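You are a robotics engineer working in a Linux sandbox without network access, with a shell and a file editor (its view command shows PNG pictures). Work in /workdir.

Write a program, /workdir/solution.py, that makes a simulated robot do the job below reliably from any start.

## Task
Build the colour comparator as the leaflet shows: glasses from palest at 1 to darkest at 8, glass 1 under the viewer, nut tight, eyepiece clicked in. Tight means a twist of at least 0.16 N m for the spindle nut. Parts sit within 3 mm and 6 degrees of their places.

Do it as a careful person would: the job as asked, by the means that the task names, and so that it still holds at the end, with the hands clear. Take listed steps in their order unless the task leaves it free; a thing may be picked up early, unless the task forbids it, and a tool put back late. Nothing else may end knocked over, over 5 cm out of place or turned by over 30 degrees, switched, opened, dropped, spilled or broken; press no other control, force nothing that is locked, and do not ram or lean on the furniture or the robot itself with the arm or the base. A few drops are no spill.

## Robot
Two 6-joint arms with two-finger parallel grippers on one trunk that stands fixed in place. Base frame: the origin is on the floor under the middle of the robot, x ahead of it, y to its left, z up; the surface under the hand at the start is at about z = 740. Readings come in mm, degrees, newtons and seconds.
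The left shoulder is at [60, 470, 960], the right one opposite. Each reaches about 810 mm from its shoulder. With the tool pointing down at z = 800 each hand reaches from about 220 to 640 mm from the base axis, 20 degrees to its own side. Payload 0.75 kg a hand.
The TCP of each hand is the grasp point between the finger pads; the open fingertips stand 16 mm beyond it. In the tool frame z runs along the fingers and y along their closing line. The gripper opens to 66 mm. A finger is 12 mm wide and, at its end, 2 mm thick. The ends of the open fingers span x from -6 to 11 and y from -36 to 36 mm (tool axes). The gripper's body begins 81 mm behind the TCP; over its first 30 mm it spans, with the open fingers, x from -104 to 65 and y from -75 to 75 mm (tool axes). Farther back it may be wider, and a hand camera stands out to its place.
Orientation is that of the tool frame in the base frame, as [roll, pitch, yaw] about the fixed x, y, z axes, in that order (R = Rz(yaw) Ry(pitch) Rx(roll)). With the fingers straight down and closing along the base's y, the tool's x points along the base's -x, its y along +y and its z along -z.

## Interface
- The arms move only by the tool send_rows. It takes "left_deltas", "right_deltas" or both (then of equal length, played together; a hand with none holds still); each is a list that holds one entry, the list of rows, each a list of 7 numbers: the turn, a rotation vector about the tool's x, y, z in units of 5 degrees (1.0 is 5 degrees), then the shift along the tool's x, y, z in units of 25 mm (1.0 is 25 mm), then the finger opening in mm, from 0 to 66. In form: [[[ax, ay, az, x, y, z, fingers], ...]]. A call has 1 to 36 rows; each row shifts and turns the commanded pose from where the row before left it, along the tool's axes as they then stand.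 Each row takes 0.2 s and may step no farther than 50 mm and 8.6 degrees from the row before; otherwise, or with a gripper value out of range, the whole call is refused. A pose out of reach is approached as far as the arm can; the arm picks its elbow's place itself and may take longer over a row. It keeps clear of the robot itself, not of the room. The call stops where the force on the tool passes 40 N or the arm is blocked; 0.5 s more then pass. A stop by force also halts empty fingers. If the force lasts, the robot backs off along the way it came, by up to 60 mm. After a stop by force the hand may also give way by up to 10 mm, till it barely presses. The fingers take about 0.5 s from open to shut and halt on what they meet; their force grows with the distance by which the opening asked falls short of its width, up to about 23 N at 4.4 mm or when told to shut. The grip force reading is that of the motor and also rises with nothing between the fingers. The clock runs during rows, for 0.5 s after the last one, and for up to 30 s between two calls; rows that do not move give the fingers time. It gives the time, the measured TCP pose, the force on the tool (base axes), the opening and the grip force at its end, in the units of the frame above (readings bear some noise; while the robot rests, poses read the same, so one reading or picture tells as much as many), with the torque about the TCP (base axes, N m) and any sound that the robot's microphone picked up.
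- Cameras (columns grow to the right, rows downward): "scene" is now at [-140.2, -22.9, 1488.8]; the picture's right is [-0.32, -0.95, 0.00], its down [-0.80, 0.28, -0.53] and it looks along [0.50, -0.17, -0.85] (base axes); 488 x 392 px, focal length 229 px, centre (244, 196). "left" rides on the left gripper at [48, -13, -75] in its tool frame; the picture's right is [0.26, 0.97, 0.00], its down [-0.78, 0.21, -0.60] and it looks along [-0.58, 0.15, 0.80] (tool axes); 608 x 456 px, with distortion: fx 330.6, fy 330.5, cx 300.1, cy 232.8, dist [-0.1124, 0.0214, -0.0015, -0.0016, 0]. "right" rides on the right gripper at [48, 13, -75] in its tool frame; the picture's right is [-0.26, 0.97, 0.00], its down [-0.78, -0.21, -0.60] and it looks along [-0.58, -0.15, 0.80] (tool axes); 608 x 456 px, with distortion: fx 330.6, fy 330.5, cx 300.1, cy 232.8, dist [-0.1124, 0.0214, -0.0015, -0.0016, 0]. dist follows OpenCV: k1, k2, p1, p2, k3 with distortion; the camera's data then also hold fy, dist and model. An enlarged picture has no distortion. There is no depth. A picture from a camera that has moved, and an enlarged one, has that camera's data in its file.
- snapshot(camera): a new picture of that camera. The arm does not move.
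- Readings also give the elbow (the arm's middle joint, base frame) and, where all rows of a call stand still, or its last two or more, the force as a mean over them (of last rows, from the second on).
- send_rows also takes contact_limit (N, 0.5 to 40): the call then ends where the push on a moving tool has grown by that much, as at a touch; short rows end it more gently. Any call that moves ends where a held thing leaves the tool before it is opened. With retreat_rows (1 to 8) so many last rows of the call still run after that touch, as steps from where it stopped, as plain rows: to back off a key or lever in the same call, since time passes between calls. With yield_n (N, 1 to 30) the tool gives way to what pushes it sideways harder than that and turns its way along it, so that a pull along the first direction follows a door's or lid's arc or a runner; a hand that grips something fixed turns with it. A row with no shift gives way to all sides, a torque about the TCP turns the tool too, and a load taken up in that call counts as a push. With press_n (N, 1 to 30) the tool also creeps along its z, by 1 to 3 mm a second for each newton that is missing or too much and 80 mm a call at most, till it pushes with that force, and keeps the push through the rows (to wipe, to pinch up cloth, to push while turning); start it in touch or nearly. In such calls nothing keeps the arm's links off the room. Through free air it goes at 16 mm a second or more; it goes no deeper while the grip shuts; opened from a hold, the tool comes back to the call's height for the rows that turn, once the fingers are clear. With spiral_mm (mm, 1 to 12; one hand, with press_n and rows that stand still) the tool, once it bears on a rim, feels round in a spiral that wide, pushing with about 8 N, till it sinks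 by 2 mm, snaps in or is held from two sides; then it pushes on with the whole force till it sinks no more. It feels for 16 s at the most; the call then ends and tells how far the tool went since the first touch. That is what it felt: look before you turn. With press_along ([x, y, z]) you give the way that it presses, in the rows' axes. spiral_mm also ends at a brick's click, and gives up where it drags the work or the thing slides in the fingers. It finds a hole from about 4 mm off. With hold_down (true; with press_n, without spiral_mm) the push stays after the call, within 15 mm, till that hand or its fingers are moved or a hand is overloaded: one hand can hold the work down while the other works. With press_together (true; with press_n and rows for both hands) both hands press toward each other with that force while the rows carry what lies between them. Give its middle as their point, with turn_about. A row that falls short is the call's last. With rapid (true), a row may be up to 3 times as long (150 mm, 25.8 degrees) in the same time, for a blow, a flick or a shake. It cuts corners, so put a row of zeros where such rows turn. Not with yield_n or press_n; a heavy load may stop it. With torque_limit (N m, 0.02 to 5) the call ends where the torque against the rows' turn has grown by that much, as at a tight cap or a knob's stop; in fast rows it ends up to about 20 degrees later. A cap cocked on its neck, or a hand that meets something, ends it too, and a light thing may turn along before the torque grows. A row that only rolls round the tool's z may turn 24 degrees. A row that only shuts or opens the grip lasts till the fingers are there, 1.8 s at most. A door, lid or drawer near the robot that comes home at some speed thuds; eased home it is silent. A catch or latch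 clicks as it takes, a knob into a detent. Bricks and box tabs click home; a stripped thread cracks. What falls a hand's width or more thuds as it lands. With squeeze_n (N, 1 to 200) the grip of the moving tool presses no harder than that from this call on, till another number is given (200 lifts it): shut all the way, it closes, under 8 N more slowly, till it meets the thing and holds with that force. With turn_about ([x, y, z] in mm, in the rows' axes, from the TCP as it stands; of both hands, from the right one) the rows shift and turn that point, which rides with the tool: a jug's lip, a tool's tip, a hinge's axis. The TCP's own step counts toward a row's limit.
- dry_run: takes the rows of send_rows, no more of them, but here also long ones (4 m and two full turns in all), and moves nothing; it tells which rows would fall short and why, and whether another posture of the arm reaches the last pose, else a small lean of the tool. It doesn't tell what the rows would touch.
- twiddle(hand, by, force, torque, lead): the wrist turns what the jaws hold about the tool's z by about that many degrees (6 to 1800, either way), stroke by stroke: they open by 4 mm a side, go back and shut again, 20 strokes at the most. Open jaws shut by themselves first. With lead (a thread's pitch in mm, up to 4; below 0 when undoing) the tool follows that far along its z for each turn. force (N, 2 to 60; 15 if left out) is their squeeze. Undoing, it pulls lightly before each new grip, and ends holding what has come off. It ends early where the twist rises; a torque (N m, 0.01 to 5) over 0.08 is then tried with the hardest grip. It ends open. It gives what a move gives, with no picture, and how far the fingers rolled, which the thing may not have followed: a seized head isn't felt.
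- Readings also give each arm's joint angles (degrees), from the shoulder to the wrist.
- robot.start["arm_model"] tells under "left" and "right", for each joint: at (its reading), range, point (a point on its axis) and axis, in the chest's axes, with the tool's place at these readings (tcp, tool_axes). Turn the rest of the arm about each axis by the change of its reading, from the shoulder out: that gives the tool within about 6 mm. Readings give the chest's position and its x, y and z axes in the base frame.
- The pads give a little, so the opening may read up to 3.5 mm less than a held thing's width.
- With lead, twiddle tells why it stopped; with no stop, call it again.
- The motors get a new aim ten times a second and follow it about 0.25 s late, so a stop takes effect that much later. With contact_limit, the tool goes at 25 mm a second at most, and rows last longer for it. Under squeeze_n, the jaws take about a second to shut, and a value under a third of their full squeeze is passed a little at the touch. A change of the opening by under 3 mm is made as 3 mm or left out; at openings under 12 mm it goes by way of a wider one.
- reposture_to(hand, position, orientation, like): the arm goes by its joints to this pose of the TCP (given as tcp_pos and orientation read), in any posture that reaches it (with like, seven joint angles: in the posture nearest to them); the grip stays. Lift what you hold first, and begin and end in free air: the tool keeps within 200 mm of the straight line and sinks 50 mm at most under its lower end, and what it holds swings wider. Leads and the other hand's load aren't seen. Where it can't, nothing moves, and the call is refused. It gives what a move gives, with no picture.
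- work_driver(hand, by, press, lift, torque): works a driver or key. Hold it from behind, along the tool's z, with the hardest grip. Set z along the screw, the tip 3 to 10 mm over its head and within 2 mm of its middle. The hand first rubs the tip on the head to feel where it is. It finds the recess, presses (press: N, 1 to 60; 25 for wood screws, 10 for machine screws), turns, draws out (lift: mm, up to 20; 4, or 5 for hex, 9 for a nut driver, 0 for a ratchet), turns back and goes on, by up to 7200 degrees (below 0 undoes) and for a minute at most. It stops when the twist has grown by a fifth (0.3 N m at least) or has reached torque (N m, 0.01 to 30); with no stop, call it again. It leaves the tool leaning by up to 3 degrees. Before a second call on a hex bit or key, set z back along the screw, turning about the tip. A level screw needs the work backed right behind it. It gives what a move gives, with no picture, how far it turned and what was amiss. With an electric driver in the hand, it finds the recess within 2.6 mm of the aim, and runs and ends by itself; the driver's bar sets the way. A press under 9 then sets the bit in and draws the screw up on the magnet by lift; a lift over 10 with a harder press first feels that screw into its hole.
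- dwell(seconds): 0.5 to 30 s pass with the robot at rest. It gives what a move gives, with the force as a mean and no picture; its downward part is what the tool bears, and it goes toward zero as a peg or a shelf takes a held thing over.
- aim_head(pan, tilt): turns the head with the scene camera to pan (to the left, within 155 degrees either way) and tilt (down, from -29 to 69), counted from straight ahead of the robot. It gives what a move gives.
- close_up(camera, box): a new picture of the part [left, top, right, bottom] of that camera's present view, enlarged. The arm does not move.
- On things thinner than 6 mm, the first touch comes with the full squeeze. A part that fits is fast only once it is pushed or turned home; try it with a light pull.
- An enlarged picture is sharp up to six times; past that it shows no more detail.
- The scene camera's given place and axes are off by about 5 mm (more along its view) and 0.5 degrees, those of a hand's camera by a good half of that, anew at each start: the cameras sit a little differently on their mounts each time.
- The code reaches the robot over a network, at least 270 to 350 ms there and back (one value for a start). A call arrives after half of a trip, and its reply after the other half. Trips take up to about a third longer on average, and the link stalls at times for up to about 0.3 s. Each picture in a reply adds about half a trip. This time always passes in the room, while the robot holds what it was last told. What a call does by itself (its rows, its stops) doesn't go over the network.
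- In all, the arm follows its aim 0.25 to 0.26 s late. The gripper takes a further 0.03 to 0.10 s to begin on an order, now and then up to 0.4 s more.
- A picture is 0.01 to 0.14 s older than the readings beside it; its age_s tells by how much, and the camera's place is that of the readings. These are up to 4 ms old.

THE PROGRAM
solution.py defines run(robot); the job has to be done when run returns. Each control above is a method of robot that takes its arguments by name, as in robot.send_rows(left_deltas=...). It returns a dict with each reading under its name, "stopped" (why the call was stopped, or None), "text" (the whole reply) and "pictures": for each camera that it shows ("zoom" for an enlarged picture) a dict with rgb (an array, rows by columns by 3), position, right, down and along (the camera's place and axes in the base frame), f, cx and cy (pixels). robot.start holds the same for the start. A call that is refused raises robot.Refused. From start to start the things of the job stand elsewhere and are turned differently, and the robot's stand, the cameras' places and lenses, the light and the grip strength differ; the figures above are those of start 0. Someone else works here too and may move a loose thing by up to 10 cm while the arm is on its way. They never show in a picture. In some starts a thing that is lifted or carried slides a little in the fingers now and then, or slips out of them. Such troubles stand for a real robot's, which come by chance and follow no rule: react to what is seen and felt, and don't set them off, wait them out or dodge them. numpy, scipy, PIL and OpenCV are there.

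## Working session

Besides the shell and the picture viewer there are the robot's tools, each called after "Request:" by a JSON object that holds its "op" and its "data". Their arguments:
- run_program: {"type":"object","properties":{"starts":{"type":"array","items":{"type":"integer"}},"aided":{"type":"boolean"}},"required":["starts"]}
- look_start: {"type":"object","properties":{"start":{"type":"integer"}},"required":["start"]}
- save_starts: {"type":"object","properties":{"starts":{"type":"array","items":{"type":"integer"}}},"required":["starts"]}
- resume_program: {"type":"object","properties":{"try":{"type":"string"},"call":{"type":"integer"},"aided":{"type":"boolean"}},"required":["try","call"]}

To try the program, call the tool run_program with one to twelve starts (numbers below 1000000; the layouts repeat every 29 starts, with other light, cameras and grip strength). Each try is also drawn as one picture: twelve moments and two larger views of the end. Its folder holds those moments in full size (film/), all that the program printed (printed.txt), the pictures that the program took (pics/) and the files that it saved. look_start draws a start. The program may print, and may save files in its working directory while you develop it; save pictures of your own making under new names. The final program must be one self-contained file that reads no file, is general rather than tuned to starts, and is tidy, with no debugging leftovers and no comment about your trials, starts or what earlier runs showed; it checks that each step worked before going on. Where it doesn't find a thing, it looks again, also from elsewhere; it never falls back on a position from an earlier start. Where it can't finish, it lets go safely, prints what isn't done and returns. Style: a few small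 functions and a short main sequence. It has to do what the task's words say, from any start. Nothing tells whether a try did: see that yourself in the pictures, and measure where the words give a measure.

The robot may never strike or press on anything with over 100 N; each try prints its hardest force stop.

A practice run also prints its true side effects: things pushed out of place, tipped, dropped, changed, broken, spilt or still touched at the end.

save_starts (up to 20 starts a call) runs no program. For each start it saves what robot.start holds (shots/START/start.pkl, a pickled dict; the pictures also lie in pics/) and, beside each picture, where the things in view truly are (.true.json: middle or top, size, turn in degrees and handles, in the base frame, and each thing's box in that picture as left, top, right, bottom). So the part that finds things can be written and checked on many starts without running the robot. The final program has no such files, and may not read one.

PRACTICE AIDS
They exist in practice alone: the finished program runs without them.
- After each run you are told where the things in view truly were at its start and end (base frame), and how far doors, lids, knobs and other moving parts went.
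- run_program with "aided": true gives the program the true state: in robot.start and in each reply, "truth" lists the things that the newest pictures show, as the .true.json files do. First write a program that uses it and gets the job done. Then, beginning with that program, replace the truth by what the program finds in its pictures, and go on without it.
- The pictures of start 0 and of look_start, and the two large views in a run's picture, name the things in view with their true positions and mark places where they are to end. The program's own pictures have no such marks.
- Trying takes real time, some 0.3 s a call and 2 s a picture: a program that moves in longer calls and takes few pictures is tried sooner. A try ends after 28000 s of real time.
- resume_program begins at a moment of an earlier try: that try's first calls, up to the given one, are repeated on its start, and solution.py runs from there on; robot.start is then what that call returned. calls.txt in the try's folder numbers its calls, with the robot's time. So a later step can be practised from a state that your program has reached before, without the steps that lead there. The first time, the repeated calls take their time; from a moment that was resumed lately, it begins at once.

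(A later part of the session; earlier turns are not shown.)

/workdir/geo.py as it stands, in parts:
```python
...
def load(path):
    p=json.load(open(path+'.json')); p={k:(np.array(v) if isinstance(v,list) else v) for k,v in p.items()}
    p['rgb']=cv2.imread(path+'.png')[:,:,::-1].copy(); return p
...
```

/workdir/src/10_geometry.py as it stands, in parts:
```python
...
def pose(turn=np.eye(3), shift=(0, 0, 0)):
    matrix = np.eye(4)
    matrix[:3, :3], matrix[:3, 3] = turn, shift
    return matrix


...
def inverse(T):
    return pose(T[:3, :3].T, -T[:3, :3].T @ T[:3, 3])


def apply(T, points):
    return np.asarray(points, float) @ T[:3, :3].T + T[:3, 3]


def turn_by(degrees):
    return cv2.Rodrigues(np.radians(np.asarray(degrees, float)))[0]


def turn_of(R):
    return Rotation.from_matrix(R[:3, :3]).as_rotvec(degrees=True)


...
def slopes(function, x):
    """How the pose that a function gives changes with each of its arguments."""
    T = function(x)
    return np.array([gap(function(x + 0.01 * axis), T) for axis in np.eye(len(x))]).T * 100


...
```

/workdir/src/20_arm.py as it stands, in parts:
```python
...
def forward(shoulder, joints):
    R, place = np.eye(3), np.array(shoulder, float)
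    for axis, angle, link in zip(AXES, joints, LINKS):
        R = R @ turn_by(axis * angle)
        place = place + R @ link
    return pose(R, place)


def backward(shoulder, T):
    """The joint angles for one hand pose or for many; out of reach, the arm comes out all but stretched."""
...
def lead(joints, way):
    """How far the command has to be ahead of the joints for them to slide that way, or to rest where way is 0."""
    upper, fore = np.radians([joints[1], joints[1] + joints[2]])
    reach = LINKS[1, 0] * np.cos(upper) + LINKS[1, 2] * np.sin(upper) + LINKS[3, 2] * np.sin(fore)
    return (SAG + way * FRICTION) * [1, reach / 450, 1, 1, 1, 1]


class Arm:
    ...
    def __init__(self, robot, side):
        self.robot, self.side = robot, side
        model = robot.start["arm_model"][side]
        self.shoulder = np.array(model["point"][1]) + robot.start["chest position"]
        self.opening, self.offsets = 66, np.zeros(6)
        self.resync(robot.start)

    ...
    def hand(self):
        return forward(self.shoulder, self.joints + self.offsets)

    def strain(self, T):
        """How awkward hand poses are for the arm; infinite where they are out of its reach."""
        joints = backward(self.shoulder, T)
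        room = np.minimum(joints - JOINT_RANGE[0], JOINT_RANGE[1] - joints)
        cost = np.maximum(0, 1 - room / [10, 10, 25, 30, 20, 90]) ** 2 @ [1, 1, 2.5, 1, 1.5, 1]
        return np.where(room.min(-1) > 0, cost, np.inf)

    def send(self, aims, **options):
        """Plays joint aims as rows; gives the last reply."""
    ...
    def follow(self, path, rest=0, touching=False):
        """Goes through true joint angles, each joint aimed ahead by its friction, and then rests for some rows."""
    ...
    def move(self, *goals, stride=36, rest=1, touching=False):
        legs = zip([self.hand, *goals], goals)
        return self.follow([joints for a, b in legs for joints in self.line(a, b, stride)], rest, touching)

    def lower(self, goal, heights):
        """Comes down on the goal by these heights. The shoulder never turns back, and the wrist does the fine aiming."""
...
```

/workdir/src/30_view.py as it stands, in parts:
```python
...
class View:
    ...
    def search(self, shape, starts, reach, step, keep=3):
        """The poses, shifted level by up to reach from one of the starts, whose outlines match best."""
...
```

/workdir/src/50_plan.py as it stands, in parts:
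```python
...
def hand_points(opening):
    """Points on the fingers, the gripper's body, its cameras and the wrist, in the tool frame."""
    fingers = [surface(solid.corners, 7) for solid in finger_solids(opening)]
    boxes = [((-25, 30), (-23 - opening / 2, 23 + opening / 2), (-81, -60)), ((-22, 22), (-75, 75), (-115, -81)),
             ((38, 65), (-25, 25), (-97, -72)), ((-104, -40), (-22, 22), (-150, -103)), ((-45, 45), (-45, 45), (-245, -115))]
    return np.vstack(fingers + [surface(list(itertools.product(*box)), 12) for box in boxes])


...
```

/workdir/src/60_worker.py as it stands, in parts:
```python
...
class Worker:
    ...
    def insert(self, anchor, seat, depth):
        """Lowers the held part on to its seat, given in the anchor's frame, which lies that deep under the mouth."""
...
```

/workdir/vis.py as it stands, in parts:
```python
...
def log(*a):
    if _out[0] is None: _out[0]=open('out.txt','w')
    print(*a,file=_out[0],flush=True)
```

```bash
cd /workdir && cat > tmp/a.py <<'EOF'
from dev2 import *
for st in (0,3):
  D=pickle.load(open(f'runs/023_start{st}/data.pkl','rb'))
  for key,g in itertools.groupby(D,key=lambda d:(d['s'],tuple(d['q0']),d['step'],d['rows'])):
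    g=list(g); e=np.array([d['aim']-d['q'] for d in g]); E=np.array([d['err'][:3] for d in g])
    ac=lambda x:[np.corrcoef(x[1:,i],x[:-1,i])[0,1] for i in range(x.shape[1])]
    print(st,key[0][0],key[1][2],key[2:],'sd q',e[2:,:5].std(0),'sd xyz',E[2:].std(0),'sd diff',np.diff(E[2:],axis=0).std(0),'ac',np.array(ac(E[2:])).round(1),'mean',E[2:].mean(0).round(1))
D=pickle.load(open(f'runs/023_start0/data.pkl','rb'))
for d in D[74:118]: print(d['step'],d['aim']-d['q'],d['err'][:3],d['F'],d['M'])
EOF
python - < tmp/a.py
cat > solution.py <<'EOF'
import sys; sys.path.insert(0,'/workdir')
from dev2 import *
@dev
def run(robot):
    a=Arm(robot,'left'); a.move(pose(DOWN,[330,a.shoulder[1],1000]))
    T=forward(a.shoulder,np.array([-61.75,25.83,133.44,63.5,38.63,31.51]))
    a.move(at(z=120)@T); log(gap(a.hand,T))
    for z in (80,60,40,30):
        step=inverse(a.hand)@at(z=z)@T
        r=robot.dry_run(left_deltas=[[[*(turn_of(step)/5).tolist(),*(step[:3,3]/25).tolist(),66]]]); log(r['text'])
        a.move(at(z=z)@T); log(z,gap(a.hand,T)); log(robot.last['text'][:300])
EOF
```

```text
0 r 72 (0.7, 1) sd q [0.02 0.03 0.09 0.03 0.09] sd xyz [0.21 0.2  0.38] sd diff [0.24 0.17 0.44] ac [0.3 0.6 0.4] mean [0.8 1.2 1. ]
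0 r 72 (2.5, 1) sd q [0.04 0.11 0.21 0.06 0.17] sd xyz [0.37 0.52 0.47] sd diff [0.44 0.32 0.64] ac [0.3 0.8 0.1] mean [0.1 1.7 2.8]
0 r 72 (2.5, 4) sd q [0.04 0.08 0.12 0.04 0.12] sd xyz [0.28 0.35 0.95] sd diff [0.25 0.19 0.88] ac [0.6 0.8 0.5] mean [0.3 1.3 3.5]
0 r 72 (6, 1) sd q [0.03 0.07 0.15 0.03 0.09] sd xyz [0.26 0.44 0.31] sd diff [0.24 0.35 0.41] ac [0.5 0.7 0.2] mean [1.  1.1 4. ]
0 l 52 (0.7, 1) sd q [0.02 0.07 0.16 0.1  0.11] sd xyz [0.27 0.22 0.81] sd diff [0.24 0.17 0.58] ac [0.5 0.6 0.7] mean [ 0.2 -0.3  0.5]
0 l 52 (2.5, 1) sd q [0.02 0.08 0.17 0.08 0.08] sd xyz [0.27 0.35 0.9 ] sd diff [0.29 0.27 1.04] ac [0.4 0.7 0.4] mean [ 1.4 -1.1  4.9]
0 l 52 (2.5, 4) sd q [0.03 0.29 0.43 0.24 0.18] sd xyz [0.43 0.63 1.45] sd diff [0.34 0.42 1.31] ac [0.6 0.7 0.6] mean [-0.7  1.1 -0.8]
0 l 52 (6, 1) sd q [0.02 0.1  0.18 0.3  0.08] sd xyz [0.49 0.28 0.51] sd diff [0.4  0.44 0.85] ac [ 0.7 -0.1 -0.3] mean [ 1.3 -2.2  5.3]
0 r 105 (0.7, 1) sd q [0.03 0.04 0.15 0.09 0.08] sd xyz [0.97 0.21 0.85] sd diff [0.26 0.16 0.42] ac [1.  0.7 0.9] mean [ 3.8 -0.4  2.1]
0 r 105 (2.5, 1) sd q [0.03 0.06 0.09 0.05 0.06] sd xyz [0.36 0.24 0.27] sd diff [0.53 0.19 0.44] ac [-0.1  0.6 -0.3] mean [1.8 0.6 1.5]
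0 r 105 (2.5, 4) sd q [0.03 0.08 0.15 0.   0.13] sd xyz [0.55 0.25 0.79] sd diff [0.39 0.25 0.63] ac [0.7 0.4 0.7] mean [2.9 1.4 4.3]
0 r 105 (6, 1) sd q [0.02 0.04 0.11 0.   0.08] sd xyz [0.42 0.16 0.25] sd diff [0.29 0.12 0.3 ] ac [0.7 0.7 0.2] mean [2.6 0.  2.6]
3 r 72 (0.7, 1) sd q [0.02 0.05 0.19 0.02 0.14] sd xyz [0.51 0.36 0.73] sd diff [0.32 0.28 0.61] ac [0.8 0.7 0.6] mean [1.3 0.7 2.4]
3 r 72 (2.5, 1) sd q [0.03 0.09 0.12 0.04 0.08] sd xyz [0.25 0.26 0.46] sd diff [0.36 0.31 0.41] ac [-0.   0.3  0.6] mean [1.1 1.  1.5]
3 r 72 (2.5, 4) sd q [0.01 0.13 0.18 0.03 0.13] sd xyz [0.33 0.24 1.  ] sd diff [0.35 0.31 0.89] ac [0.4 0.2 0.6] mean [2.4 1.7 4.2]
3 r 72 (6, 1) sd q [0.03 0.1  0.14 0.03 0.06] sd xyz [0.27 0.46 0.3 ] sd diff [0.39 0.44 0.47] ac [-0.3  0.4 -0.7] mean [2.1 2.5 3.8]
3 l 52 (0.7, 1) sd q [0.02 0.09 0.2  0.1  0.14] sd xyz [0.18 0.3  0.55] sd diff [0.14 0.2  0.55] ac [0.7 0.8 0.5] mean [ 1.1 -1.3  2.7]
3 l 52 (2.5, 1) sd q [0.02 0.11 0.2  0.11 0.11] sd xyz [0.32 0.36 0.74] sd diff [0.35 0.26 0.68] ac [0.4 0.7 0.6] mean [-0.5 -0.1  0.2]
3 l 52 (2.5, 4) sd q [0.03 0.2  0.44 0.23 0.18] sd xyz [0.53 0.62 1.02] sd diff [0.38 0.38 1.46] ac [ 0.7  0.8 -0.1] mean [-0.7  1.  -0.3]
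3 l 52 (6, 1) sd q [0.02 0.08 0.2  0.07 0.12] sd xyz [0.28 0.38 0.75] sd diff [0.4  0.15 1.03] ac [ 0.   0.9 -0.6] mean [ 2.  -1.   5.1]
3 r 105 (0.7, 1) sd q [0.04 0.06 0.07 0.05 0.06] sd xyz [0.32 0.11 0.47] sd diff [0.34 0.11 0.41] ac [0.5 0.5 0.6] mean [1.8 0.1 2.7]
3 r 105 (2.5, 1) sd q [0.02 0.05 0.08 0.   0.08] sd xyz [0.31 0.14 0.33] sd diff [0.39 0.21 0.36] ac [0.2 0.  0.4] mean [ 1.6 -0.   2.5]
3 r 105 (2.5, 4) sd q [0.04 0.06 0.12 0.05 0.13] sd xyz [0.44 0.18 0.75] sd diff [0.51 0.18 0.47] ac [0.3 0.4 0.8] mean [2.9 1.1 3.4]
3 r 105 (6, 1) sd q [0.01 0.04 0.05 0.   0.04] sd xyz [0.24 0.11 0.25] sd diff [0.27 0.13 0.42] ac [ 0.3  0.  -0.9] mean [3.5 0.6 2.8]
0.7 [-0.01  0.57  0.32 -0.29 -0.41  0.41] [ 0.2 -0.1 -1.2] [-9.2 10.1  0.6] [-0.09, -0.01, 0.05]
0.7 [-0.03  0.51  0.54 -0.23 -0.63  0.41] [ 0.2 -0.2 -0.6] [ 2.4 -1.7  3.7] [0.24, 0.17, -0.09]
0.7 [-0.    0.44  0.67 -0.32 -0.65  0.44] [ 0.2 -0.5 -0.6] [ 4.2 -5.1  3.2] [0.27, 0.16, -0.19]
0.7 [ 0.01  0.44  0.79 -0.47 -0.83  0.59] [ 0.1 -0.4 -0.3] [ 2.2 -2.1  3.4] [0.21, 0.1, -0.1]
0.7 [-0.    0.5   0.73 -0.46 -0.83  0.58] [ 0.1 -0.2  0. ] [ 3.8 -4.7  4.4] [0.32, 0.2, -0.2]
0.7 [ 0.03  0.46  0.69 -0.57 -0.69  0.66] [ 0.2 -0.4 -0.6] [ 3.9 -5.   5.2] [0.33, 0.16, -0.16]
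0.7 [-0.    0.44  0.77 -0.46 -0.83  0.57] [ 0.2 -0.3 -0.3] [ 2.8 -4.4  5.1] [0.26, 0.13, -0.16]
0.7 [ 0.01  0.56  0.68 -0.49 -0.84  0.62] [-0.1 -0.2  0.4] [-6.5  6.6  2.8] [0.2, 0.1, -0.12]
0.7 [ 0.02  0.59  0.71 -0.46 -0.8   0.55] [ 0.  -0.4  1.1] [-2.8  2.5  2.9] [0.3, 0.16, -0.19]
0.7 [ 0.01  0.58  0.8  -0.5  -0.88  0.6 ] [ 0.1 -0.4  1.5] [ 0.4 -0.3  4.7] [0.3, 0.18, -0.19]
0.7 [ 0.01  0.5   0.74 -0.43 -0.74  0.5 ] [ 0.2 -0.5  0.3] [ 4.5 -4.3  3.4] [0.27, 0.15, -0.16]
0.7 [ 0.03  0.54  0.69 -0.53 -0.68  0.65] [ 0.2 -0.5  0.5] [ 4.4 -3.9  3.4] [0.26, 0.13, -0.16]
0.7 [ 0.03  0.49  0.88 -0.69 -0.88  0.81] [ 0.3 -0.4  0.7] [-9.3  9.2  1.2] [0.14, 0.01, -0.05]
0.7 [ 0.04  0.55  0.59 -0.59 -0.67  0.68] [ 0.  -0.3 -0.2] [ 4.4 -4.6  4.7] [0.3, 0.22, -0.16]
0.7 [ 0.02  0.57  0.5  -0.54 -0.62  0.6 ] [ 0.1 -0.1 -0.5] [ 5.  -5.3  4.7] [0.28, 0.15, -0.15]
0.7 [-0.01  0.58  0.52 -0.41 -0.72  0.5 ] [ 0.  -0.  -0.3] [ 3.3 -4.   4.1] [0.29, 0.16, -0.17]
0.7 [ 0.02  0.64  0.43 -0.51 -0.64  0.66] [-0.1 -0.  -0.1] [-6.5  7.5  1.7] [0.13, 0.04, -0.05]
0.7 [ 0.01  0.58  0.67 -0.51 -0.85  0.64] [-0.1 -0.2  0.5] [-1.5  2.2  3.5] [0.32, 0.18, -0.16]
0.7 [ 0.01  0.6   0.71 -0.55 -0.9   0.68] [-0.1 -0.2  0.9] [-2.8  3.1  3.2] [0.33, 0.16, -0.16]
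0.7 [-0.    0.62  0.75 -0.57 -0.96  0.71] [ 0.  -0.1  1.3] [-3.8  4.3  3.3] [0.25, 0.13, -0.12]
0.7 [-0.02  0.57  0.82 -0.57 -0.98  0.71] [ 0.2 -0.1  1.2] [-6.9  7.4  3. ] [0.28, 0.17, -0.14]
0.7 [ 0.01  0.61  0.85 -0.58 -0.79  0.69] [ 0.5 -0.6  2.2] [ 1.2 -0.3  4.3] [0.28, 0.15, -0.17]
0.7 [ 0.04  0.48  1.   -0.78 -0.97  0.93] [ 0.3 -0.6  1.2] [-6.9  6.7  3. ] [0.26, 0.16, -0.17]
0.7 [ 0.    0.41  1.17 -0.73 -0.86  0.9 ] [ 1.2 -0.9  1.9] [ 3.5 -3.1  5.3] [0.28, 0.14, -0.15]
2.5 [ 0.03  0.9   0.19 -0.38 -0.34  0.5 ] [-0.  -0.1  2. ] [-7.4  8.5  2.1] [0.16, 0.12, -0.11]
2.5 [-0.01  0.83  0.69 -0.52 -0.62  0.57] [ 0.8 -0.3  4.1] [-2.9  2.4  4.3] [0.29, 0.18, -0.15]
2.5 [-0.02  0.62  1.1  -0.61 -0.81  0.7 ] [ 1.3 -0.7  4.2] [-1.7  1.6  3.8] [0.3, 0.15, -0.18]
2.5 [-0.01  0.75  0.95 -0.65 -0.65  0.73] [ 1.4 -0.7  5. ] [ 3.9 -2.2  4.7] [0.29, 0.15, -0.15]
2.5 [-0.01  0.72  0.86 -0.6  -0.66  0.59] [ 1.1 -0.6  3.9] [ 2.6 -3.5  4.7] [0.28, 0.17, -0.16]
2.5 [ 0.04  0.8   0.6  -0.7  -0.52  0.77] [ 0.7 -0.4  3.1] [-5.   6.7  2.5] [0.24, 0.1, -0.12]
2.5 [ 0.04  0.8   0.99 -0.85 -0.77  0.94] [ 1.  -0.8  5.4] [0.2 1.1 3.7] [0.28, 0.16, -0.19]
2.5 [ 0.    0.73  1.18 -0.82 -0.8   0.87] [ 1.6 -1.   5.9] [ 2.2 -2.7  5. ] [0.27, 0.18, -0.2]
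2.5 [ 0.01  0.71  1.25 -0.75 -0.9   0.84] [ 1.3 -1.2  6.1] [ 3.1 -2.3  5.4] [0.31, 0.11, -0.18]
2.5 [-0.01  0.78  1.15 -0.63 -0.8   0.73] [ 1.4 -1.2  6.5] [ 3.  -2.5  5.2] [0.29, 0.14, -0.2]
2.5 [ 0.    0.74  1.12 -0.69 -0.68  0.84] [ 1.6 -1.3  5.9] [ 1.8 -3.6  5.7] [0.26, 0.17, -0.16]
2.5 [-0.    0.56  1.28 -0.76 -0.76  0.95] [ 1.8 -1.4  4.7] [-0.5  0.7  3.9] [0.26, 0.17, -0.21]
2.5 [ 0.04  0.63  1.19 -0.82 -0.72  0.95] [ 1.5 -1.5  5. ] [ 2.7 -3.7  4. ] [0.24, 0.17, -0.16]
2.5 [ 0.02  0.64  0.99 -0.79 -0.77  0.85] [ 1.1 -0.9  3.5] [-2.4  2.7  3.4] [0.27, 0.18, -0.18]
2.5 [ 0.01  0.65  1.19 -0.73 -0.78  0.8 ] [ 1.5 -1.4  5.1] [ 3.4 -2.3  4.5] [0.27, 0.15, -0.18]
2.5 [-0.02  0.62  1.11 -0.65 -0.85  0.69] [ 1.3 -1.1  4.2] [-1.4  0.   5.8] [0.27, 0.15, -0.17]
2.5 [ 0.01  0.73  1.03 -0.71 -0.71  0.77] [ 1.3 -1.3  5.1] [ 2.3 -2.9  5. ] [0.3, 0.16, -0.18]
2.5 [ 0.    0.58  1.18 -0.79 -0.8   0.89] [ 1.5 -1.3  4.1] [-0.7  0.1  3.9] [0.23, 0.18, -0.16]
2.5 [ 0.01  0.56  1.28 -0.75 -0.8   0.9 ] [ 1.6 -1.7  4.7] [ 0.7 -0.2  4.2] [0.3, 0.2, -0.18]
2.5 [ 0.01  0.67  1.22 -0.9  -0.76  1.03] [ 1.8 -1.5  5.4] [ 3.5 -2.4  4.5] [0.24, 0.16, -0.18]
```

Request:
{"op": "run_program", "data": {"starts": [0]}}

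```text
start 0: the program ran to its end; ended at 16 s after 10 calls; force stops 0; side effects: none; picture: runs/024_start0/film.png
truly, at the start (base frame, mm): comparator base middle [475.0, -150.0, 792.0], turned -91.0 degrees; daylight filter middle [561.0, -309.0, 746.0], turned -147.0 degrees; colour wheel middle [576.0, 189.0, 750.0], turned -11.0 degrees; white glass standard middle [420.0, 84.0, 747.0], turned -101.0 degrees; cream glass standard middle [395.0, 131.0, 747.0], turned 144.0 degrees; yellow glass standard middle [347.0, 207.0, 747.0], turned 98.0 degrees; gold glass standard middle [548.0, 89.0, 747.0], turned -7.0 degrees; orange glass standard middle [311.0, 265.0, 747.0], turned -155.0 degrees; red glass standard middle [423.0, 31.0, 747.0], turned 32.0 degrees; brown glass standard middle [340.0, -21.0, 747.0], turned -164.0 degrees; black glass standard middle [413.0, 264.0, 747.0], turned -106.0 degrees; wheel cover middle [515.0, -495.0, 748.0], turned 86.0 degrees; sample cell middle [319.0, -115.0, 777.0], turned 134.0 degrees; light shield middle [533.0, -390.0, 775.0], turned 163.0 degrees; prism viewer middle [358.0, -400.0, 753.0], turned 91.0 degrees; spindle nut middle [350.0, -236.0, 748.0], turned -151.0 degrees
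truly, at the end (base frame, mm): comparator base middle [475.0, -150.0, 792.0], turned -91.0 degrees; daylight filter middle [561.0, -309.0, 746.0], turned -147.0 degrees; colour wheel middle [576.0, 189.0, 750.0], turned -11.0 degrees; white glass standard middle [420.0, 84.0, 747.0], turned -101.0 degrees; cream glass standard middle [395.0, 131.0, 747.0], turned 144.0 degrees; yellow glass standard middle [347.0, 207.0, 747.0], turned 98.0 degrees; gold glass standard middle [548.0, 89.0, 747.0], turned -7.0 degrees; orange glass standard middle [311.0, 265.0, 747.0], turned -155.0 degrees; red glass standard middle [423.0, 31.0, 747.0], turned 32.0 degrees; brown glass standard middle [340.0, -21.0, 747.0], turned -164.0 degrees; black glass standard middle [413.0, 264.0, 747.0], turned -106.0 degrees; wheel cover middle [515.0, -495.0, 748.0], turned 86.0 degrees; sample cell middle [319.0, -115.0, 777.0], turned 134.0 degrees; light shield middle [533.0, -390.0, 775.0], turned 163.0 degrees; prism viewer middle [358.0, -400.0, 753.0], turned 91.0 degrees; spindle nut middle [350.0, -236.0, 748.0], turned -151.0 degrees
```

```bash
cd /workdir && cat runs/024_start0/out.txt | cut -c1-420
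```

```text
[  0.38   3.09 119.53   0.52  -0.36   0.24]
every row is in reach
80 [-0.22 -0.61 79.93  0.18 -0.09  0.03]
clock: 11.4
left_tcp_pos: [297.0, 263.6, 837.7]
left_orientation: [178.1, -34.1, 30.2]
left_contact_force: [0.9, -1.2, 6.6]
left_moment: [0.26, -0.03, 0.22]
left_width: 66.0
left_finger_force: 0.1
left_joint angles: [62.0, 10.4, 0.0, 133.1, -49.4, 47.7, -50.6]
left_elbow: [113.0, 369.9, 1244.0]
righ
every row is in reach
60 [-1.22 -0.71 59.93 -0.24  0.13 -0.44]
clock: 13.0
left_tcp_pos: [296.0, 263.5, 817.7]
left_orientation: [177.8, -33.7, 29.9]
left_contact_force: [0.0, -2.4, 6.3]
left_moment: [0.28, -0.06, 0.25]
left_width: 66.0
left_finger_force: 0.0
left_joint angles: [61.9, 13.7, 0.0, 134.0, -52.6, 44.5, -46.3]
left_elbow: [121.0, 355.8, 1237.1]
righ
left hand would fall short: row 1 (row 1: the arm would meet the robot's body; short by 18.0 mm and 0.0 degrees; no clear posture reaches the last pose from here; it does with the tool turned by [-13.0, 5.0, -6.0] degrees about the base axes)
40 [-0.42 -0.31 58.83 -0.16  0.17 -0.48]
clock: 14.3
left_tcp_pos: [296.8, 263.9, 816.6]
left_orientation: [177.9, -33.7, 29.8]
left_contact_force: [-0.8, -2.7, 5.1]
left_moment: [0.29, -0.06, 0.21]
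left_width: 66.0
left_finger_force: 0.0
left_joint angles: [61.8, 13.9, 0.0, 134.0, -52.8, 44.3, -46.2]
left_elbow: [121.0, 355.0, 1237.2]
lef
left hand would fall short: row 1 (row 1: the arm would meet the robot's body; short by 28.0 mm and 1.0 degrees; no clear posture reaches the last pose from here; it does with the tool turned by [-7.0, 13.0, 0.0] degrees about the base axes)
30 [-0.52 -0.11 58.63 -0.16  0.17 -0.48]
clock: 15.6
left_tcp_pos: [296.7, 264.1, 816.4]
left_orientation: [177.9, -33.7, 29.8]
left_contact_force: [-0.9, -1.1, 5.9]
left_moment: [0.29, -0.08, 0.18]
left_width: 66.0
left_finger_force: 0.0
left_joint angles: [61.8, 13.9, 0.0, 134.1, -52.8, 44.3, -46.2]
left_elbow: [121.9, 355.0, 1236.9]
lef
```

```bash
cd /workdir && cat > tmp/a.py <<'EOF'
from dev2 import *
sh={'left':np.array([60,470,960.]),'right':np.array([60,-470,960.])}
from collections import defaultdict
acc=defaultdict(list)
for st in (0,3):
  D=pickle.load(open(f'runs/023_start{st}/data.pkl','rb'))
  for key,g in itertools.groupby(D,key=lambda d:(d['s'],tuple(d['q0']),d['step'],d['rows'])):
    g=list(g); N=[]; TT=[]
    for d in g:
        s=sh[d['s']]; J=slopes(lambda q: forward(s,q)@at(*-LINKS[5]),d['q'])[:3]
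        tau=np.degrees(d['F']@J)/1000
        Jf=slopes(lambda q: forward(s,q),d['q']); tau6=np.degrees(d['F']@Jf[:3])/1000+np.array(d['M'])@Jf[3:]
        cmd=d['q']-tau6/np.array([np.inf,2.3,3.3,np.inf,np.inf,np.inf])
        e=J@(cmd-d['aim']); b=np.radians(d['q'][0]); N.append([e[0]*np.cos(b)+e[1]*np.sin(b),-e[0]*np.sin(b)+e[1]*np.cos(b),e[2]]); TT.append(tau6)
    N=np.array(N); TT=np.array(TT)
    print(st,key[0][0],key[1][2],key[2:],'sd',N.std(0),'diff1',np.diff(N,axis=0).std(0),'diff4',(N[4:]-N[:-4]).std(0),'tau mean',TT.mean(0),'sd',TT.std(0))
EOF
python - < tmp/a.py
cat > solution.py <<'EOF'
import sys; sys.path.insert(0,'/workdir')
from dev2 import *
@dev
def run(robot):
    arms={s:Arm(robot,s) for s in('left','right')}; rng=np.random.default_rng(0); data=[]
    for s in arms:
        a=arms[s]; a.move(pose(DOWN,[330,a.shoulder[1],1000]))
    for s in arms:
        a=arms[s]; sg=np.sign(a.shoulder[1]); a.move(pose(DOWN,[420,sg*200,900])); n=0
        while n<(700 if s=='left' else 200):
            T=at(rng.uniform(240,420),sg*rng.uniform(-150,560),rng.uniform(750,900),rng.uniform(-180,180))@pose(turn_by([0,rng.choice([0,1,1,1])*rng.uniform(-65,65),0])@DOWN)
            if a.strain(T)==np.inf: continue
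            n+=1; step=inverse(forward(a.shoulder,a.aim))@T
            r=robot.dry_run(**{s+'_deltas':[[[*(turn_of(step)/5).tolist(),*(step[:3,3]/25).tolist(),66]]]})
            data.append((s,T,r['text']))
        a.move(pose(DOWN,[330,a.shoulder[1],1000]))
    pickle.dump(data,open('data.pkl','wb'))
EOF
```

```text
0 r 72 (0.7, 1) sd [0.71 0.24 4.5 ] diff1 [0.81 0.2  5.06] diff4 [1.07 0.23 7.09] tau mean [-0.13 -1.79 -1.09 -0.01  0.12 -0.  ] sd [0.21 0.68 1.18 0.09 0.74 0.02]
0 r 72 (2.5, 1) sd [0.6  0.44 2.07] diff1 [0.74 0.26 2.77] diff4 [0.72 0.4  2.14] tau mean [-0.06 -2.1  -1.47 -0.   -0.08 -0.  ] sd [0.31 0.35 0.51 0.09 0.31 0.02]
0 r 72 (2.5, 4) sd [0.64 0.33 3.52] diff1 [0.99 0.17 5.03] diff4 [0.85 0.24 4.87] tau mean [-0.06 -1.92 -1.27 -0.05  0.02  0.02] sd [0.17 0.54 0.81 0.08 0.46 0.03]
0 r 72 (6, 1) sd [0.45 0.26 1.26] diff1 [0.49 0.35 2.14] diff4 [0.64 0.38 1.77] tau mean [ 0.05 -2.31 -1.63 -0.05 -0.09 -0.03] sd [0.28 0.29 0.19 0.1  0.15 0.02]
0 l 52 (0.7, 1) sd [0.62 0.17 6.39] diff1 [0.72 0.22 8.68] diff4 [0.79 0.24 7.83] tau mean [-0.2  -2.18 -1.13 -0.15  0.    0.04] sd [0.68 0.91 1.54 0.09 1.11 0.03]
0 l 52 (2.5, 1) sd [0.6  0.17 4.12] diff1 [0.58 0.22 5.06] diff4 [0.76 0.3  6.22] tau mean [-0.05 -2.76 -1.64 -0.19 -0.21  0.05] sd [0.59 0.73 1.07 0.12 0.73 0.02]
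0 l 52 (2.5, 4) sd [1.05 0.35 5.82] diff1 [0.72 0.18 8.95] diff4 [0.6  0.25 7.43] tau mean [-0.05 -2.39 -1.51 -0.16 -0.25  0.05] sd [0.59 0.82 1.51 0.1  1.05 0.02]
0 l 52 (6, 1) sd [0.25 0.21 1.51] diff1 [0.32 0.22 2.05] diff4 [0.39 0.29 2.89] tau mean [ 0.17 -3.22 -2.37 -0.25 -0.69  0.05] sd [0.33 0.25 0.25 0.06 0.16 0.02]
0 r 105 (0.7, 1) sd [0.7  0.28 3.42] diff1 [0.44 0.15 1.8 ] diff4 [0.76 0.34 3.29] tau mean [-0.07 -1.19 -0.37 -0.01  0.55  0.01] sd [0.28 0.69 1.46 0.12 0.71 0.02]
0 r 105 (2.5, 1) sd [0.36 0.22 1.02] diff1 [0.56 0.2  1.26] diff4 [0.58 0.22 1.62] tau mean [-0.08 -1.61 -1.25 -0.09  0.13 -0.01] sd [0.26 0.23 0.26 0.13 0.1  0.02]
0 r 105 (2.5, 4) sd [0.52 0.3  1.67] diff1 [0.42 0.24 2.68] diff4 [0.71 0.31 1.63] tau mean [-0.02 -1.56 -1.09 -0.01  0.22 -0.01] sd [0.21 0.36 0.57 0.1  0.25 0.02]
0 r 105 (6, 1) sd [0.41 0.11 1.41] diff1 [0.57 0.14 2.11] diff4 [0.61 0.16 1.93] tau mean [ 0.07 -1.69 -1.36  0.1   0.09  0.01] sd [0.2  0.3  0.31 0.09 0.12 0.01]
3 r 72 (0.7, 1) sd [1.41 0.16 6.78] diff1 [0.95 0.2  5.54] diff4 [1.4  0.24 6.44] tau mean [ 0.07 -1.4  -0.82  0.05  0.13  0.  ] sd [0.22 1.11 1.89 0.09 1.12 0.02]
3 r 72 (2.5, 1) sd [0.33 0.26 1.28] diff1 [0.45 0.28 1.61] diff4 [0.53 0.28 1.77] tau mean [-0.07 -2.4  -1.98  0.03 -0.39 -0.  ] sd [0.24 0.24 0.17 0.08 0.13 0.02]
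3 r 72 (2.5, 4) sd [0.94 0.12 3.75] diff1 [0.93 0.15 3.7 ] diff4 [0.98 0.17 3.79] tau mean [ 0.05 -2.08 -1.6   0.06 -0.2   0.01] sd [0.28 0.71 1.03 0.11 0.59 0.02]
3 r 72 (6, 1) sd [0.41 0.38 1.18] diff1 [0.45 0.17 1.44] diff4 [0.54 0.06 2.03] tau mean [-0.06 -2.22 -1.86  0.03 -0.39 -0.03] sd [0.28 0.24 0.24 0.1  0.14 0.02]
3 l 52 (0.7, 1) sd [0.63 0.16 5.75] diff1 [0.46 0.17 6.67] diff4 [0.39 0.26 5.79] tau mean [-0.2  -2.1  -0.92 -0.13  0.15  0.04] sd [0.61 0.87 1.43 0.1  1.02 0.03]
3 l 52 (2.5, 1) sd [0.44 0.29 3.15] diff1 [0.44 0.23 4.04] diff4 [0.55 0.18 4.67] tau mean [ 0.11 -2.89 -2.01 -0.2  -0.53  0.05] sd [0.41 0.54 0.69 0.08 0.44 0.02]
3 l 52 (2.5, 4) sd [1.07 0.25 3.43] diff1 [0.7  0.33 5.13] diff4 [0.56 0.23 4.72] tau mean [-0.1  -2.64 -1.82 -0.22 -0.44  0.03] sd [0.36 0.61 0.74 0.08 0.44 0.03]
3 l 52 (6, 1) sd [0.39 0.15 1.71] diff1 [0.41 0.22 2.87] diff4 [0.6  0.14 2.9 ] tau mean [ 0.28 -2.86 -2.21 -0.19 -0.75  0.05] sd [0.34 0.29 0.22 0.06 0.16 0.02]
3 r 105 (0.7, 1) sd [0.36 0.28 1.53] diff1 [0.44 0.11 2.19] diff4 [0.46 0.2  2.05] tau mean [ 0.12 -1.52 -1.42  0.01 -0.04 -0.  ] sd [0.22 0.35 0.43 0.09 0.18 0.02]
3 r 105 (2.5, 1) sd [0.34 0.18 0.84] diff1 [0.48 0.19 1.23] diff4 [0.4  0.22 1.3 ] tau mean [ 0.03 -1.75 -1.69  0.1  -0.13  0.03] sd [0.23 0.18 0.19 0.12 0.12 0.02]
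3 r 105 (2.5, 4) sd [0.38 0.27 1.45] diff1 [0.51 0.19 1.89] diff4 [0.5  0.26 2.32] tau mean [-0.11 -1.62 -1.47 -0.01 -0.04 -0.  ] sd [0.2  0.33 0.56 0.09 0.28 0.02]
3 r 105 (6, 1) sd [0.23 0.09 0.97] diff1 [0.38 0.1  1.08] diff4 [0.45 0.14 1.04] tau mean [ 0.12 -1.65 -1.47 -0.01 -0.04 -0.01] sd [0.17 0.22 0.27 0.08 0.16 0.03]
```

Request:
{"op": "run_program", "data": {"starts": [0]}}

```text
start 0: the program ran to its end; ended at 298 s after 906 calls; force stops 0; side effects: none; picture: runs/025_start0/film.png
truly, at the start (base frame, mm): comparator base middle [475.0, -150.0, 792.0], turned -91.0 degrees; daylight filter middle [561.0, -309.0, 746.0], turned -147.0 degrees; colour wheel middle [576.0, 189.0, 750.0], turned -11.0 degrees; white glass standard middle [420.0, 84.0, 747.0], turned -101.0 degrees; cream glass standard middle [395.0, 131.0, 747.0], turned 144.0 degrees; yellow glass standard middle [347.0, 207.0, 747.0], turned 98.0 degrees; gold glass standard middle [548.0, 89.0, 747.0], turned -7.0 degrees; orange glass standard middle [311.0, 265.0, 747.0], turned -155.0 degrees; red glass standard middle [423.0, 31.0, 747.0], turned 32.0 degrees; brown glass standard middle [340.0, -21.0, 747.0], turned -164.0 degrees; black glass standard middle [413.0, 264.0, 747.0], turned -106.0 degrees; wheel cover middle [515.0, -495.0, 748.0], turned 86.0 degrees; sample cell middle [319.0, -115.0, 777.0], turned 134.0 degrees; light shield middle [533.0, -390.0, 775.0], turned 163.0 degrees; prism viewer middle [358.0, -400.0, 753.0], turned 91.0 degrees; spindle nut middle [350.0, -236.0, 748.0], turned -151.0 degrees
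truly, at the end (base frame, mm): comparator base middle [475.0, -150.0, 792.0], turned -91.0 degrees; daylight filter middle [561.0, -309.0, 746.0], turned -147.0 degrees; colour wheel middle [576.0, 189.0, 750.0], turned -11.0 degrees; white glass standard middle [420.0, 84.0, 747.0], turned -101.0 degrees; cream glass standard middle [395.0, 131.0, 747.0], turned 144.0 degrees; yellow glass standard middle [347.0, 207.0, 747.0], turned 98.0 degrees; gold glass standard middle [548.0, 89.0, 747.0], turned -7.0 degrees; orange glass standard middle [311.0, 265.0, 747.0], turned -155.0 degrees; red glass standard middle [423.0, 31.0, 747.0], turned 32.0 degrees; brown glass standard middle [340.0, -21.0, 747.0], turned -164.0 degrees; black glass standard middle [413.0, 264.0, 747.0], turned -106.0 degrees; wheel cover middle [515.0, -495.0, 748.0], turned 86.0 degrees; sample cell middle [319.0, -115.0, 777.0], turned 134.0 degrees; light shield middle [533.0, -390.0, 775.0], turned 163.0 degrees; prism viewer middle [358.0, -400.0, 753.0], turned 91.0 degrees; spindle nut middle [350.0, -236.0, 748.0], turned -151.0 degrees
```

```bash
cd /workdir && cat > tmp/a.py <<'EOF'
from dev2 import *
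import re,collections
D=pickle.load(open('runs/025_start0/data.pkl','rb'))
print(collections.Counter(re.sub(r'[-\d.]+','#',t)[:150] for _,_,t in D).most_common(12))
sh={'left':np.array([60,470,960.]),'right':np.array([60,-470,960.])}
rows=[]
for s,T,t in D:
    if 'body' in t:
        m=re.search(r'short by ([\d.]+) mm and ([\d.]+)',t)
        w=apply(T,[0,0,-200]); e=apply(T,[-104,0,-125]); sg=np.sign(sh[s][1])
        rows.append((float(m[1]),s[0],'noclear' if 'no clear' in t else 'path',T[:3,3].round(),w.round(),e.round(),backward(sh[s],T).round()))
for r in sorted(rows,key=lambda r:r[0])[:40]: print(*r)
print(len(rows))
EOF
python - < tmp/a.py
```

```text
[('every row is in reach', 837), ('left hand would fall short: row # (row #: joint # at its end (# is at the shoulder); short by # mm and # degrees; another posture of the arm reaches t', 31), ('right hand would fall short: row # (row #: joint # at its end (# is at the shoulder); short by # mm and # degrees; another posture of the arm reaches ', 11), ("left hand would fall short: row # (row #: the arm would meet the robot's body; short by # mm and # degrees; no clear posture reaches the last pose fro", 10), ("left hand would fall short: row # (row #: the arm can't take that pose from this posture; short by # mm and # degrees; another posture of the arm reac", 4), ("right hand would fall short: row # (row #: the arm would meet the robot's body; short by # mm and # degrees; no clear posture reaches the last pose fr", 4), ('left hand would fall short: row # (row #: joint # at its end (# is at the shoulder); short by # mm and # degrees; no clear posture reaches the last po', 1), ("right hand would fall short: row # (row #: the arm can't take that pose from this posture; short by # mm and # degrees; another posture of the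 arm rea", 1), ("right hand would fall short: row # (row #: the arm can't take that pose from this posture; short by # mm and # degrees; no clear posture reaches the l", 1)]
3.0 l noclear [258. 339. 819.] [152. 204. 923.] [225. 297. 973.] [ -71.   25.  135.   50.   70. -163.]
4.0 l noclear [240. 459. 755.] [259. 604. 891.] [261. 620. 764.] [ 34.  30. 143. -44.  52.  -7.]
6.0 r noclear [321. -49. 780.] [227. -13. 952.] [178.   6. 835.] [ 70.  44.  84. -36.  58. -68.]
7.0 l noclear [267. -72. 776.] [174. -13. 943.] [283. -82. 938.] [-77.  46.  81.  42.  35. -75.]
8.0 r noclear [ 245. -559.  786.] [ 199. -609.  974.] [ 150. -662.  868.] [-45.   5. 153.  44.  29.  48.]
16.0 l noclear [248.  83. 759.] [218.  23. 948.] [185. -42. 842.] [-71.  42.  88.  16.  64.  38.]
23.0 l noclear [292. 277. 788.] [184. 251. 955.] [140. 240. 835.] [-61.  16. 142.  72.  34.  40.]
24.0 l noclear [328. -37. 784.] [176. -53. 913.] [166. -54. 785.] [-77.  57.  66.  57.  65.  67.]
26.0 r noclear [ 249. -348.  827.] [ 124. -285.  969.] [ 104. -276.  843.] [ 71.   7. 154. -65.  50. -26.]
26.0 r noclear [ 255. -265.  755.] [207. -98. 855.] [ 240. -211.  908.] [ 68.  47. 105. -32.  83. 163.]
37.0 l noclear [290. 354. 779.] [168. 314. 932.] [138. 305. 808.] [-55.  17. 154.  96.  38.  13.]
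37.0 l noclear [261. 204. 766.] [134. 112. 891.] [129. 108. 763.] [-78.  38. 115.  52.  65.  26.]
52.0 l noclear [251. 277. 772.] [122. 233. 918.] [ 99. 225. 793.] [-75.  24. 143.  72.  46.  19.]
52.0 l noclear [255. -26. 839.] [ 106. -105.  946.] [ 113. -102.  818.] [-85.  63.  46.  51.  98.  61.]
14
```

```bash
cd /workdir && cat > tmp/a.py <<'EOF'
from dev2 import *
import re
D=pickle.load(open('runs/025_start0/data.pkl','rb'))
sh={'left':np.array([60,470,960.]),'right':np.array([60,-470,960.])}
P=hand_points(40); rows=[]
for s,T,t in D:
    pts=apply(T,P); k=pts[:,0].argmin(); q=backward(sh[s],T)
    bad='no clear' in t; ok='every' in t
    if bad or ok: rows.append((pts[k,0].round(),'BAD' if bad else '',s[0],pts[k].round(),np.hypot(*(pts-sh[s])[:,:2].T).min().round(),np.hypot(*pts[:,:2].T).min().round(),q.round()))
rows.sort(key=lambda r:r[0])
for r in rows[:45]: print(*r)
for r in rows[45:]:
    if r[1]: print('..',*r)
EOF
python - < tmp/a.py
```

```text
8.0  l [  8. -82. 962.] 454.0 76.0 [ -88.   56.   53.   57.  103. -119.]
30.0 BAD l [ 30. -95. 932.] 470.0 98.0 [-85.  63.  46.  51.  98.  61.]
46.0  l [  46.  116. 1031.] 283.0 92.0 [-80.  18. 114.  44.  70.  50.]
47.0 BAD l [ 47. 255. 921.] 171.0 186.0 [-75.  24. 143.  72.  46.  19.]
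47.0 BAD r [  47. -297.  969.] 120.0 233.0 [ 71.   7. 154. -65.  50. -26.]
57.0 BAD l [ 57. 111. 884.] 262.0 111.0 [-78.  38. 115.  52.  65.  26.]
59.0  r [  59.  -79. 1025.] 304.0 99.0 [ 79.  19. 115. -57.  43. 107.]
70.0  r [  70. -294. 1035.] 150.0 229.0 [ 67.  -4. 147. -52.  47. 125.]
72.0  r [  72. -140.  981.] 305.0 102.0 [ 77.  23. 115. -65.  63. 131.]
73.0  l [ 73.  22. 975.] 425.0 75.0 [ -81.   43.   82.   47.   61. -111.]
76.0  l [ 76. 158. 996.] 249.0 155.0 [-73.  18. 126.  67.  21. -99.]
78.0  l [ 78. 203. 992.] 191.0 189.0 [ -70.   10.  136.   52.   67. -144.]
78.0 BAD l [ 78. 183. 907.] 166.0 192.0 [ -71.   25.  135.   50.   70. -163.]
79.0  l [ 79.  53. 998.] 304.0 95.0 [ -77.   28.  104.   37.   77. -140.]
85.0  l [  85.  245. 1003.] 139.0 260.0 [-63.  -2. 150.  89.  39.  45.]
86.0  r [ 86.  80. 967.] 481.0 116.0 [ 79.  56.  58. -40.  45.  69.]
89.0 BAD l [ 89.  11. 922.] 391.0 89.0 [-77.  45.  89.  67.  30.  80.]
93.0  l [  93. -102. 1066.] 494.0 125.0 [-79.  51.  50.  27.  65. -65.]
93.0 BAD l [ 93. 337. 938.] 136.0 280.0 [-55.  17. 154.  96.  38.  13.]
94.0  l [  94.  -81. 1014.] 505.0 124.0 [ -79.   59.   40.   52.   91. -101.]
98.0 BAD l [ 98. -18. 956.] 421.0 99.0 [-77.  46.  81.  42.  35. -75.]
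98.0  r [  98.   16. 1028.] 387.0 99.0 [ 76.  37.  82. -33.  82. 128.]
98.0 BAD r [  98. -115.  908.] 281.0 151.0 [ 71.  35. 118. -97.  31. -41.]
99.0  r [ 99.  69. 963.] 458.0 116.0 [ 78.  48.  70. -67.  50. 100.]
100.0  l [100. -38. 930.] 459.0 106.0 [ -78.   56.   65.   40.   71. -116.]
100.0  l [100. 314. 977.] 140.0 273.0 [ -55.    8.  152.   71.   38. -147.]
101.0  l [ 101.   51. 1018.] 393.0 108.0 [ -77.   35.   90.   31.   57. -104.]
103.0  l [103. -52. 966.] 443.0 115.0 [ -77.   46.   75.   68.   47. -100.]
106.0  l [106. -16. 999.] 435.0 108.0 [ -76.   43.   73.   48.   79. -116.]
108.0 BAD l [108. -14. 908.] 470.0 109.0 [-77.  57.  66.  57.  65.  67.]
110.0  l [ 110.  102. 1073.] 291.0 150.0 [ -71.   17.  110.   24.   64. -125.]
110.0  l [110. -53. 884.] 484.0 122.0 [-77.  64.  54.  55.  77.  64.]
111.0  l [ 111.  703. 1009.] 133.0 568.0 [ 59.   0. 144. -46.  73. 147.]
113.0 BAD l [113. 280. 967.] 194.0 234.0 [-61.  16. 142.  72.  34.  40.]
114.0  l [ 114.  154. 1023.] 304.0 150.0 [ -70.   17.  115.   59.   58. -121.]
116.0  l [ 116. -119. 1027.] 523.0 162.0 [-77.  65.  30.  15.  70. -48.]
117.0  l [117. -40. 930.] 451.0 124.0 [-75.  52.  70.  69.  33. -92.]
119.0  l [119.  82. 940.] 333.0 144.0 [ -71.   35.  104.   54.   67. -136.]
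120.0  l [ 120.  377. 1016.] 96.0 379.0 [ -26.  -14.  161.   65.   48. -133.]
120.0  l [120.  79. 975.] 344.0 136.0 [-69.  23. 101.  16.  55.  88.]
120.0  r [120. -38. 962.] 363.0 126.0 [ 72.  33.  99. -94.  42. 123.]
121.0  l [121.  79. 928.] 319.0 145.0 [-67.  25. 109.  13.  47.  75.]
122.0  l [ 122.  370. 1074.] 116.0 312.0 [-41. -18. 153. -11.  20.  18.]
123.0  r [123.   2. 984.] 381.0 123.0 [ 73.  39.  84. -51.  90. 129.]
124.0  l [ 124.  193. 1018.] 282.0 161.0 [-69.  19. 121.  37.  37. -98.]
.. 127.0 BAD r [ 127. -620. 1001.] 121.0 546.0 [-45.   5. 153.  44.  29.  48.]
.. 147.0 BAD r [147. -52. 839.] 257.0 156.0 [ 68.  47. 105. -32.  83. 163.]
.. 152.0 BAD l [152.  -8. 975.] 378.0 152.0 [-71.  42.  88.  16.  64.  38.]
.. 153.0 BAD r [153. -33. 969.] 412.0 156.0 [ 70.  44.  84. -36.  58. -68.]
.. 172.0 BAD l [172. 512. 826.] 120.0 495.0 [ 34.  30. 143. -44.  52.  -7.]
```

```bash
cd /workdir && cat > simarm.py <<'EOF'
from dev2 import *
import vis; vis.log=lambda *a:None
class SimRobot:
    def __init__(s,q,seed,sig=.5,rho=.6):
        s.rng=np.random.default_rng(seed); s.sh=np.array([60,470,960.]); s.q=np.array(q,float); s.cmd=forward(s.sh,s.q+lead(s.q,0)); s.n=np.zeros(3); s.sig,s.rho=sig,rho
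        s.band=np.array([.12,1.03,.39,.18,.18,.18])*np.exp(s.rng.normal(0,[.25,.1,.15,.25,.25,.25])); s.f=s.q+lead(s.q,0)
        s.start=dict(s.reply(),arm_model={'left':{'point':[0,s.sh]}}); s.start['chest position']=np.zeros(3)
    def reply(s):
        T=forward(s.sh,s.q)
        return {'left_orientation':Rotation.from_matrix(T[:3,:3]).as_euler('xyz',degrees=True).round(1),'left_tcp_pos':T[:3,3].round(1),'left_width':0,'left_contact_force':[0,0,0],'stopped':None}
    def tick(s,T):
        c=backward(s.sh,at(*s.n)@T); s.f+=(c-s.f)*.6
        m=lead(s.q,0); b=s.band*lead(s.q,1).__sub__(m)/FRICTION
        s.q=np.clip(s.q,s.f-m-b,s.f-m+b)
    def send_rows(s,left_deltas):
        for r in left_deltas[0]:
            r=np.array(r); 
            for k in (.5,1):
                if np.abs(r[:6]).max()>1e-9: s.n=s.rho*s.n+np.sqrt(1-s.rho**2)*s.sig*s.rng.normal(size=3)
                T=s.cmd@pose(turn_by(r[:3]*5*k),r[3:6]*25*k); s.tick(T)
            s.cmd=T
        for _ in range(5): s.tick(s.cmd)
        return s.reply()
POSES=[([38,45,72,0,63,-67],790),([-49,60,52,-40,30,-126],800),([10,20,105,0,55,0],790),([28,43,80,40,64,68],800),([10,50,50,0,80,0],870)]
def goal_of(k):
    q,z=POSES[k]; T=forward(np.array([60,470,960.]),np.array(q,float)); T[2,3]=z; return T
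def trial(strategy,N=40):
    out=[]
    for k in range(len(POSES)):
        E=[]
        for seed in range(N):
            G=goal_of(k); r=SimRobot(backward(np.array([60,470,960.]),at(-40,30,60)@G),seed); a=Arm(r,'left')
            a.move(at(z=50)@G); a.move(at(*r.rng.normal(0,2,3))@at(z=20)@G,stride=18)
            E.append(strategy(a,G))
        E=np.array(E); out.append('%.2f/%.2f/%.1f'%(np.sqrt((E[...,:2]**2).sum(-1).mean()),np.sqrt((E[...,2]**2).mean()),np.sqrt((E[...,3:5]**2).sum(-1).mean())))
    return out
EOF
cat > tmp/a.py <<'EOF'
from simarm import *
# open loop validation
for k in range(3):
    G=goal_of(k); R=[]
    for seed in range(10):
        r=SimRobot(backward(np.array([60,470,960.]),at(z=170)@G),seed); a=Arm(r,'left'); a.move(at(z=150)@G); base=a.aim-a.joints; T0=a.hand; E=[]
        for j in range(1,21):
            a.send([backward(a.shoulder,at(z=-2.5*j)@T0)+base]); E.append(gap(a.hand,at(z=-2.5*j)@T0)[:3])
        E=np.array(E)[2:]; R.append(np.r_[E.std(0),np.diff(E,axis=0).std(0)])
    print(k,np.mean(R,0))
H=[12,8,5,2.5,.5]
def cur(a,G):
    a.lower(G,H); e=[gap(a.hand,at(z=.5)@G)]; a.lower(G,[-2]); return e+[gap(a.hand,at(z=-2)@G)]
def gen(gain,park,H=H,late=0):
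    def f(a,G):
        final=backward(a.shoulder,G); W=np.array([10,10,10,1,1,1]); E=[]
        for i,h in enumerate(H+[-2]):
            joints=a.joints+a.offsets
            if a.hand[2,3]-G[2,3]-h>.7:
                if park:
                    joints=np.where((np.abs(final-joints)>[.25,999,park,999,999,999])&(h>4),final,joints)
                    J=W[:,None]*slopes(lambda q:forward(a.shoulder,q),joints)*[0,1,0,1,1,1]
                    t=joints+np.linalg.lstsq(J,W*gap(at(z=h)@G,forward(a.shoulder,joints)),rcond=None)[0]
                else: t=backward(a.shoulder,at(z=h)@G)
                a.follow([t],0,True); g=1 if i<late else gain
                a.aim=a.aim+g*(a.joints+lead(a.joints,a.way)-a.aim)
            if h<1: E.append(gap(a.hand,at(z=h)@G))
        return E
    return f
print('cur',trial(cur))
for name,f in dict(g5=gen(.5,.35),g5late=gen(.5,.35,late=2),g3late=gen(.3,.35,late=2),np1=gen(1,0),np5=gen(.5,0),np5l=gen(.5,0,late=1),np3l=gen(.3,0,late=2)).items(): print(name,trial(f))
EOF
time python - < tmp/a.py
```

```text
0 [0.38 0.32 0.6  0.41 0.32 0.76]
1 [0.29 0.35 1.05 0.31 0.32 1.31]
2 [0.44 0.18 0.45 0.46 0.15 0.56]
cur ['0.70/1.07/0.4', '0.88/1.73/0.4', '0.53/0.72/0.4', '0.55/0.96/0.4', '0.63/1.43/0.4']
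g5 ['0.59/0.90/0.3', '0.63/1.57/0.4', '0.48/0.63/0.4', '0.49/0.79/0.4', '0.48/1.23/0.4']
g5late ['0.59/0.91/0.3', '0.79/1.63/0.4', '0.46/0.63/0.4', '0.48/0.79/0.4', '0.54/1.55/0.4']
g3late ['0.57/0.85/0.3', '0.81/1.83/0.5', '0.48/0.63/0.4', '0.46/0.76/0.4', '0.58/1.80/0.5']
np1 ['0.83/0.92/0.2', '1.18/1.63/0.3', '0.81/0.62/0.1', '0.66/0.81/0.1', '0.92/1.89/0.3']
np5 ['0.71/0.80/0.1', '0.85/1.44/0.2', '0.70/0.59/0.1', '0.64/0.71/0.1', '0.73/1.41/0.2']
np5l ['0.79/0.87/0.2', '1.00/1.52/0.3', '0.74/0.59/0.1', '0.63/0.72/0.1', '0.75/1.58/0.2']
np3l ['0.72/0.79/0.1', '0.98/1.69/0.3', '0.72/0.59/0.1', '0.67/0.69/0.1', '0.81/1.65/0.2']
real	0m29.658s
user	0m29.704s
sys	0m0.052s
```

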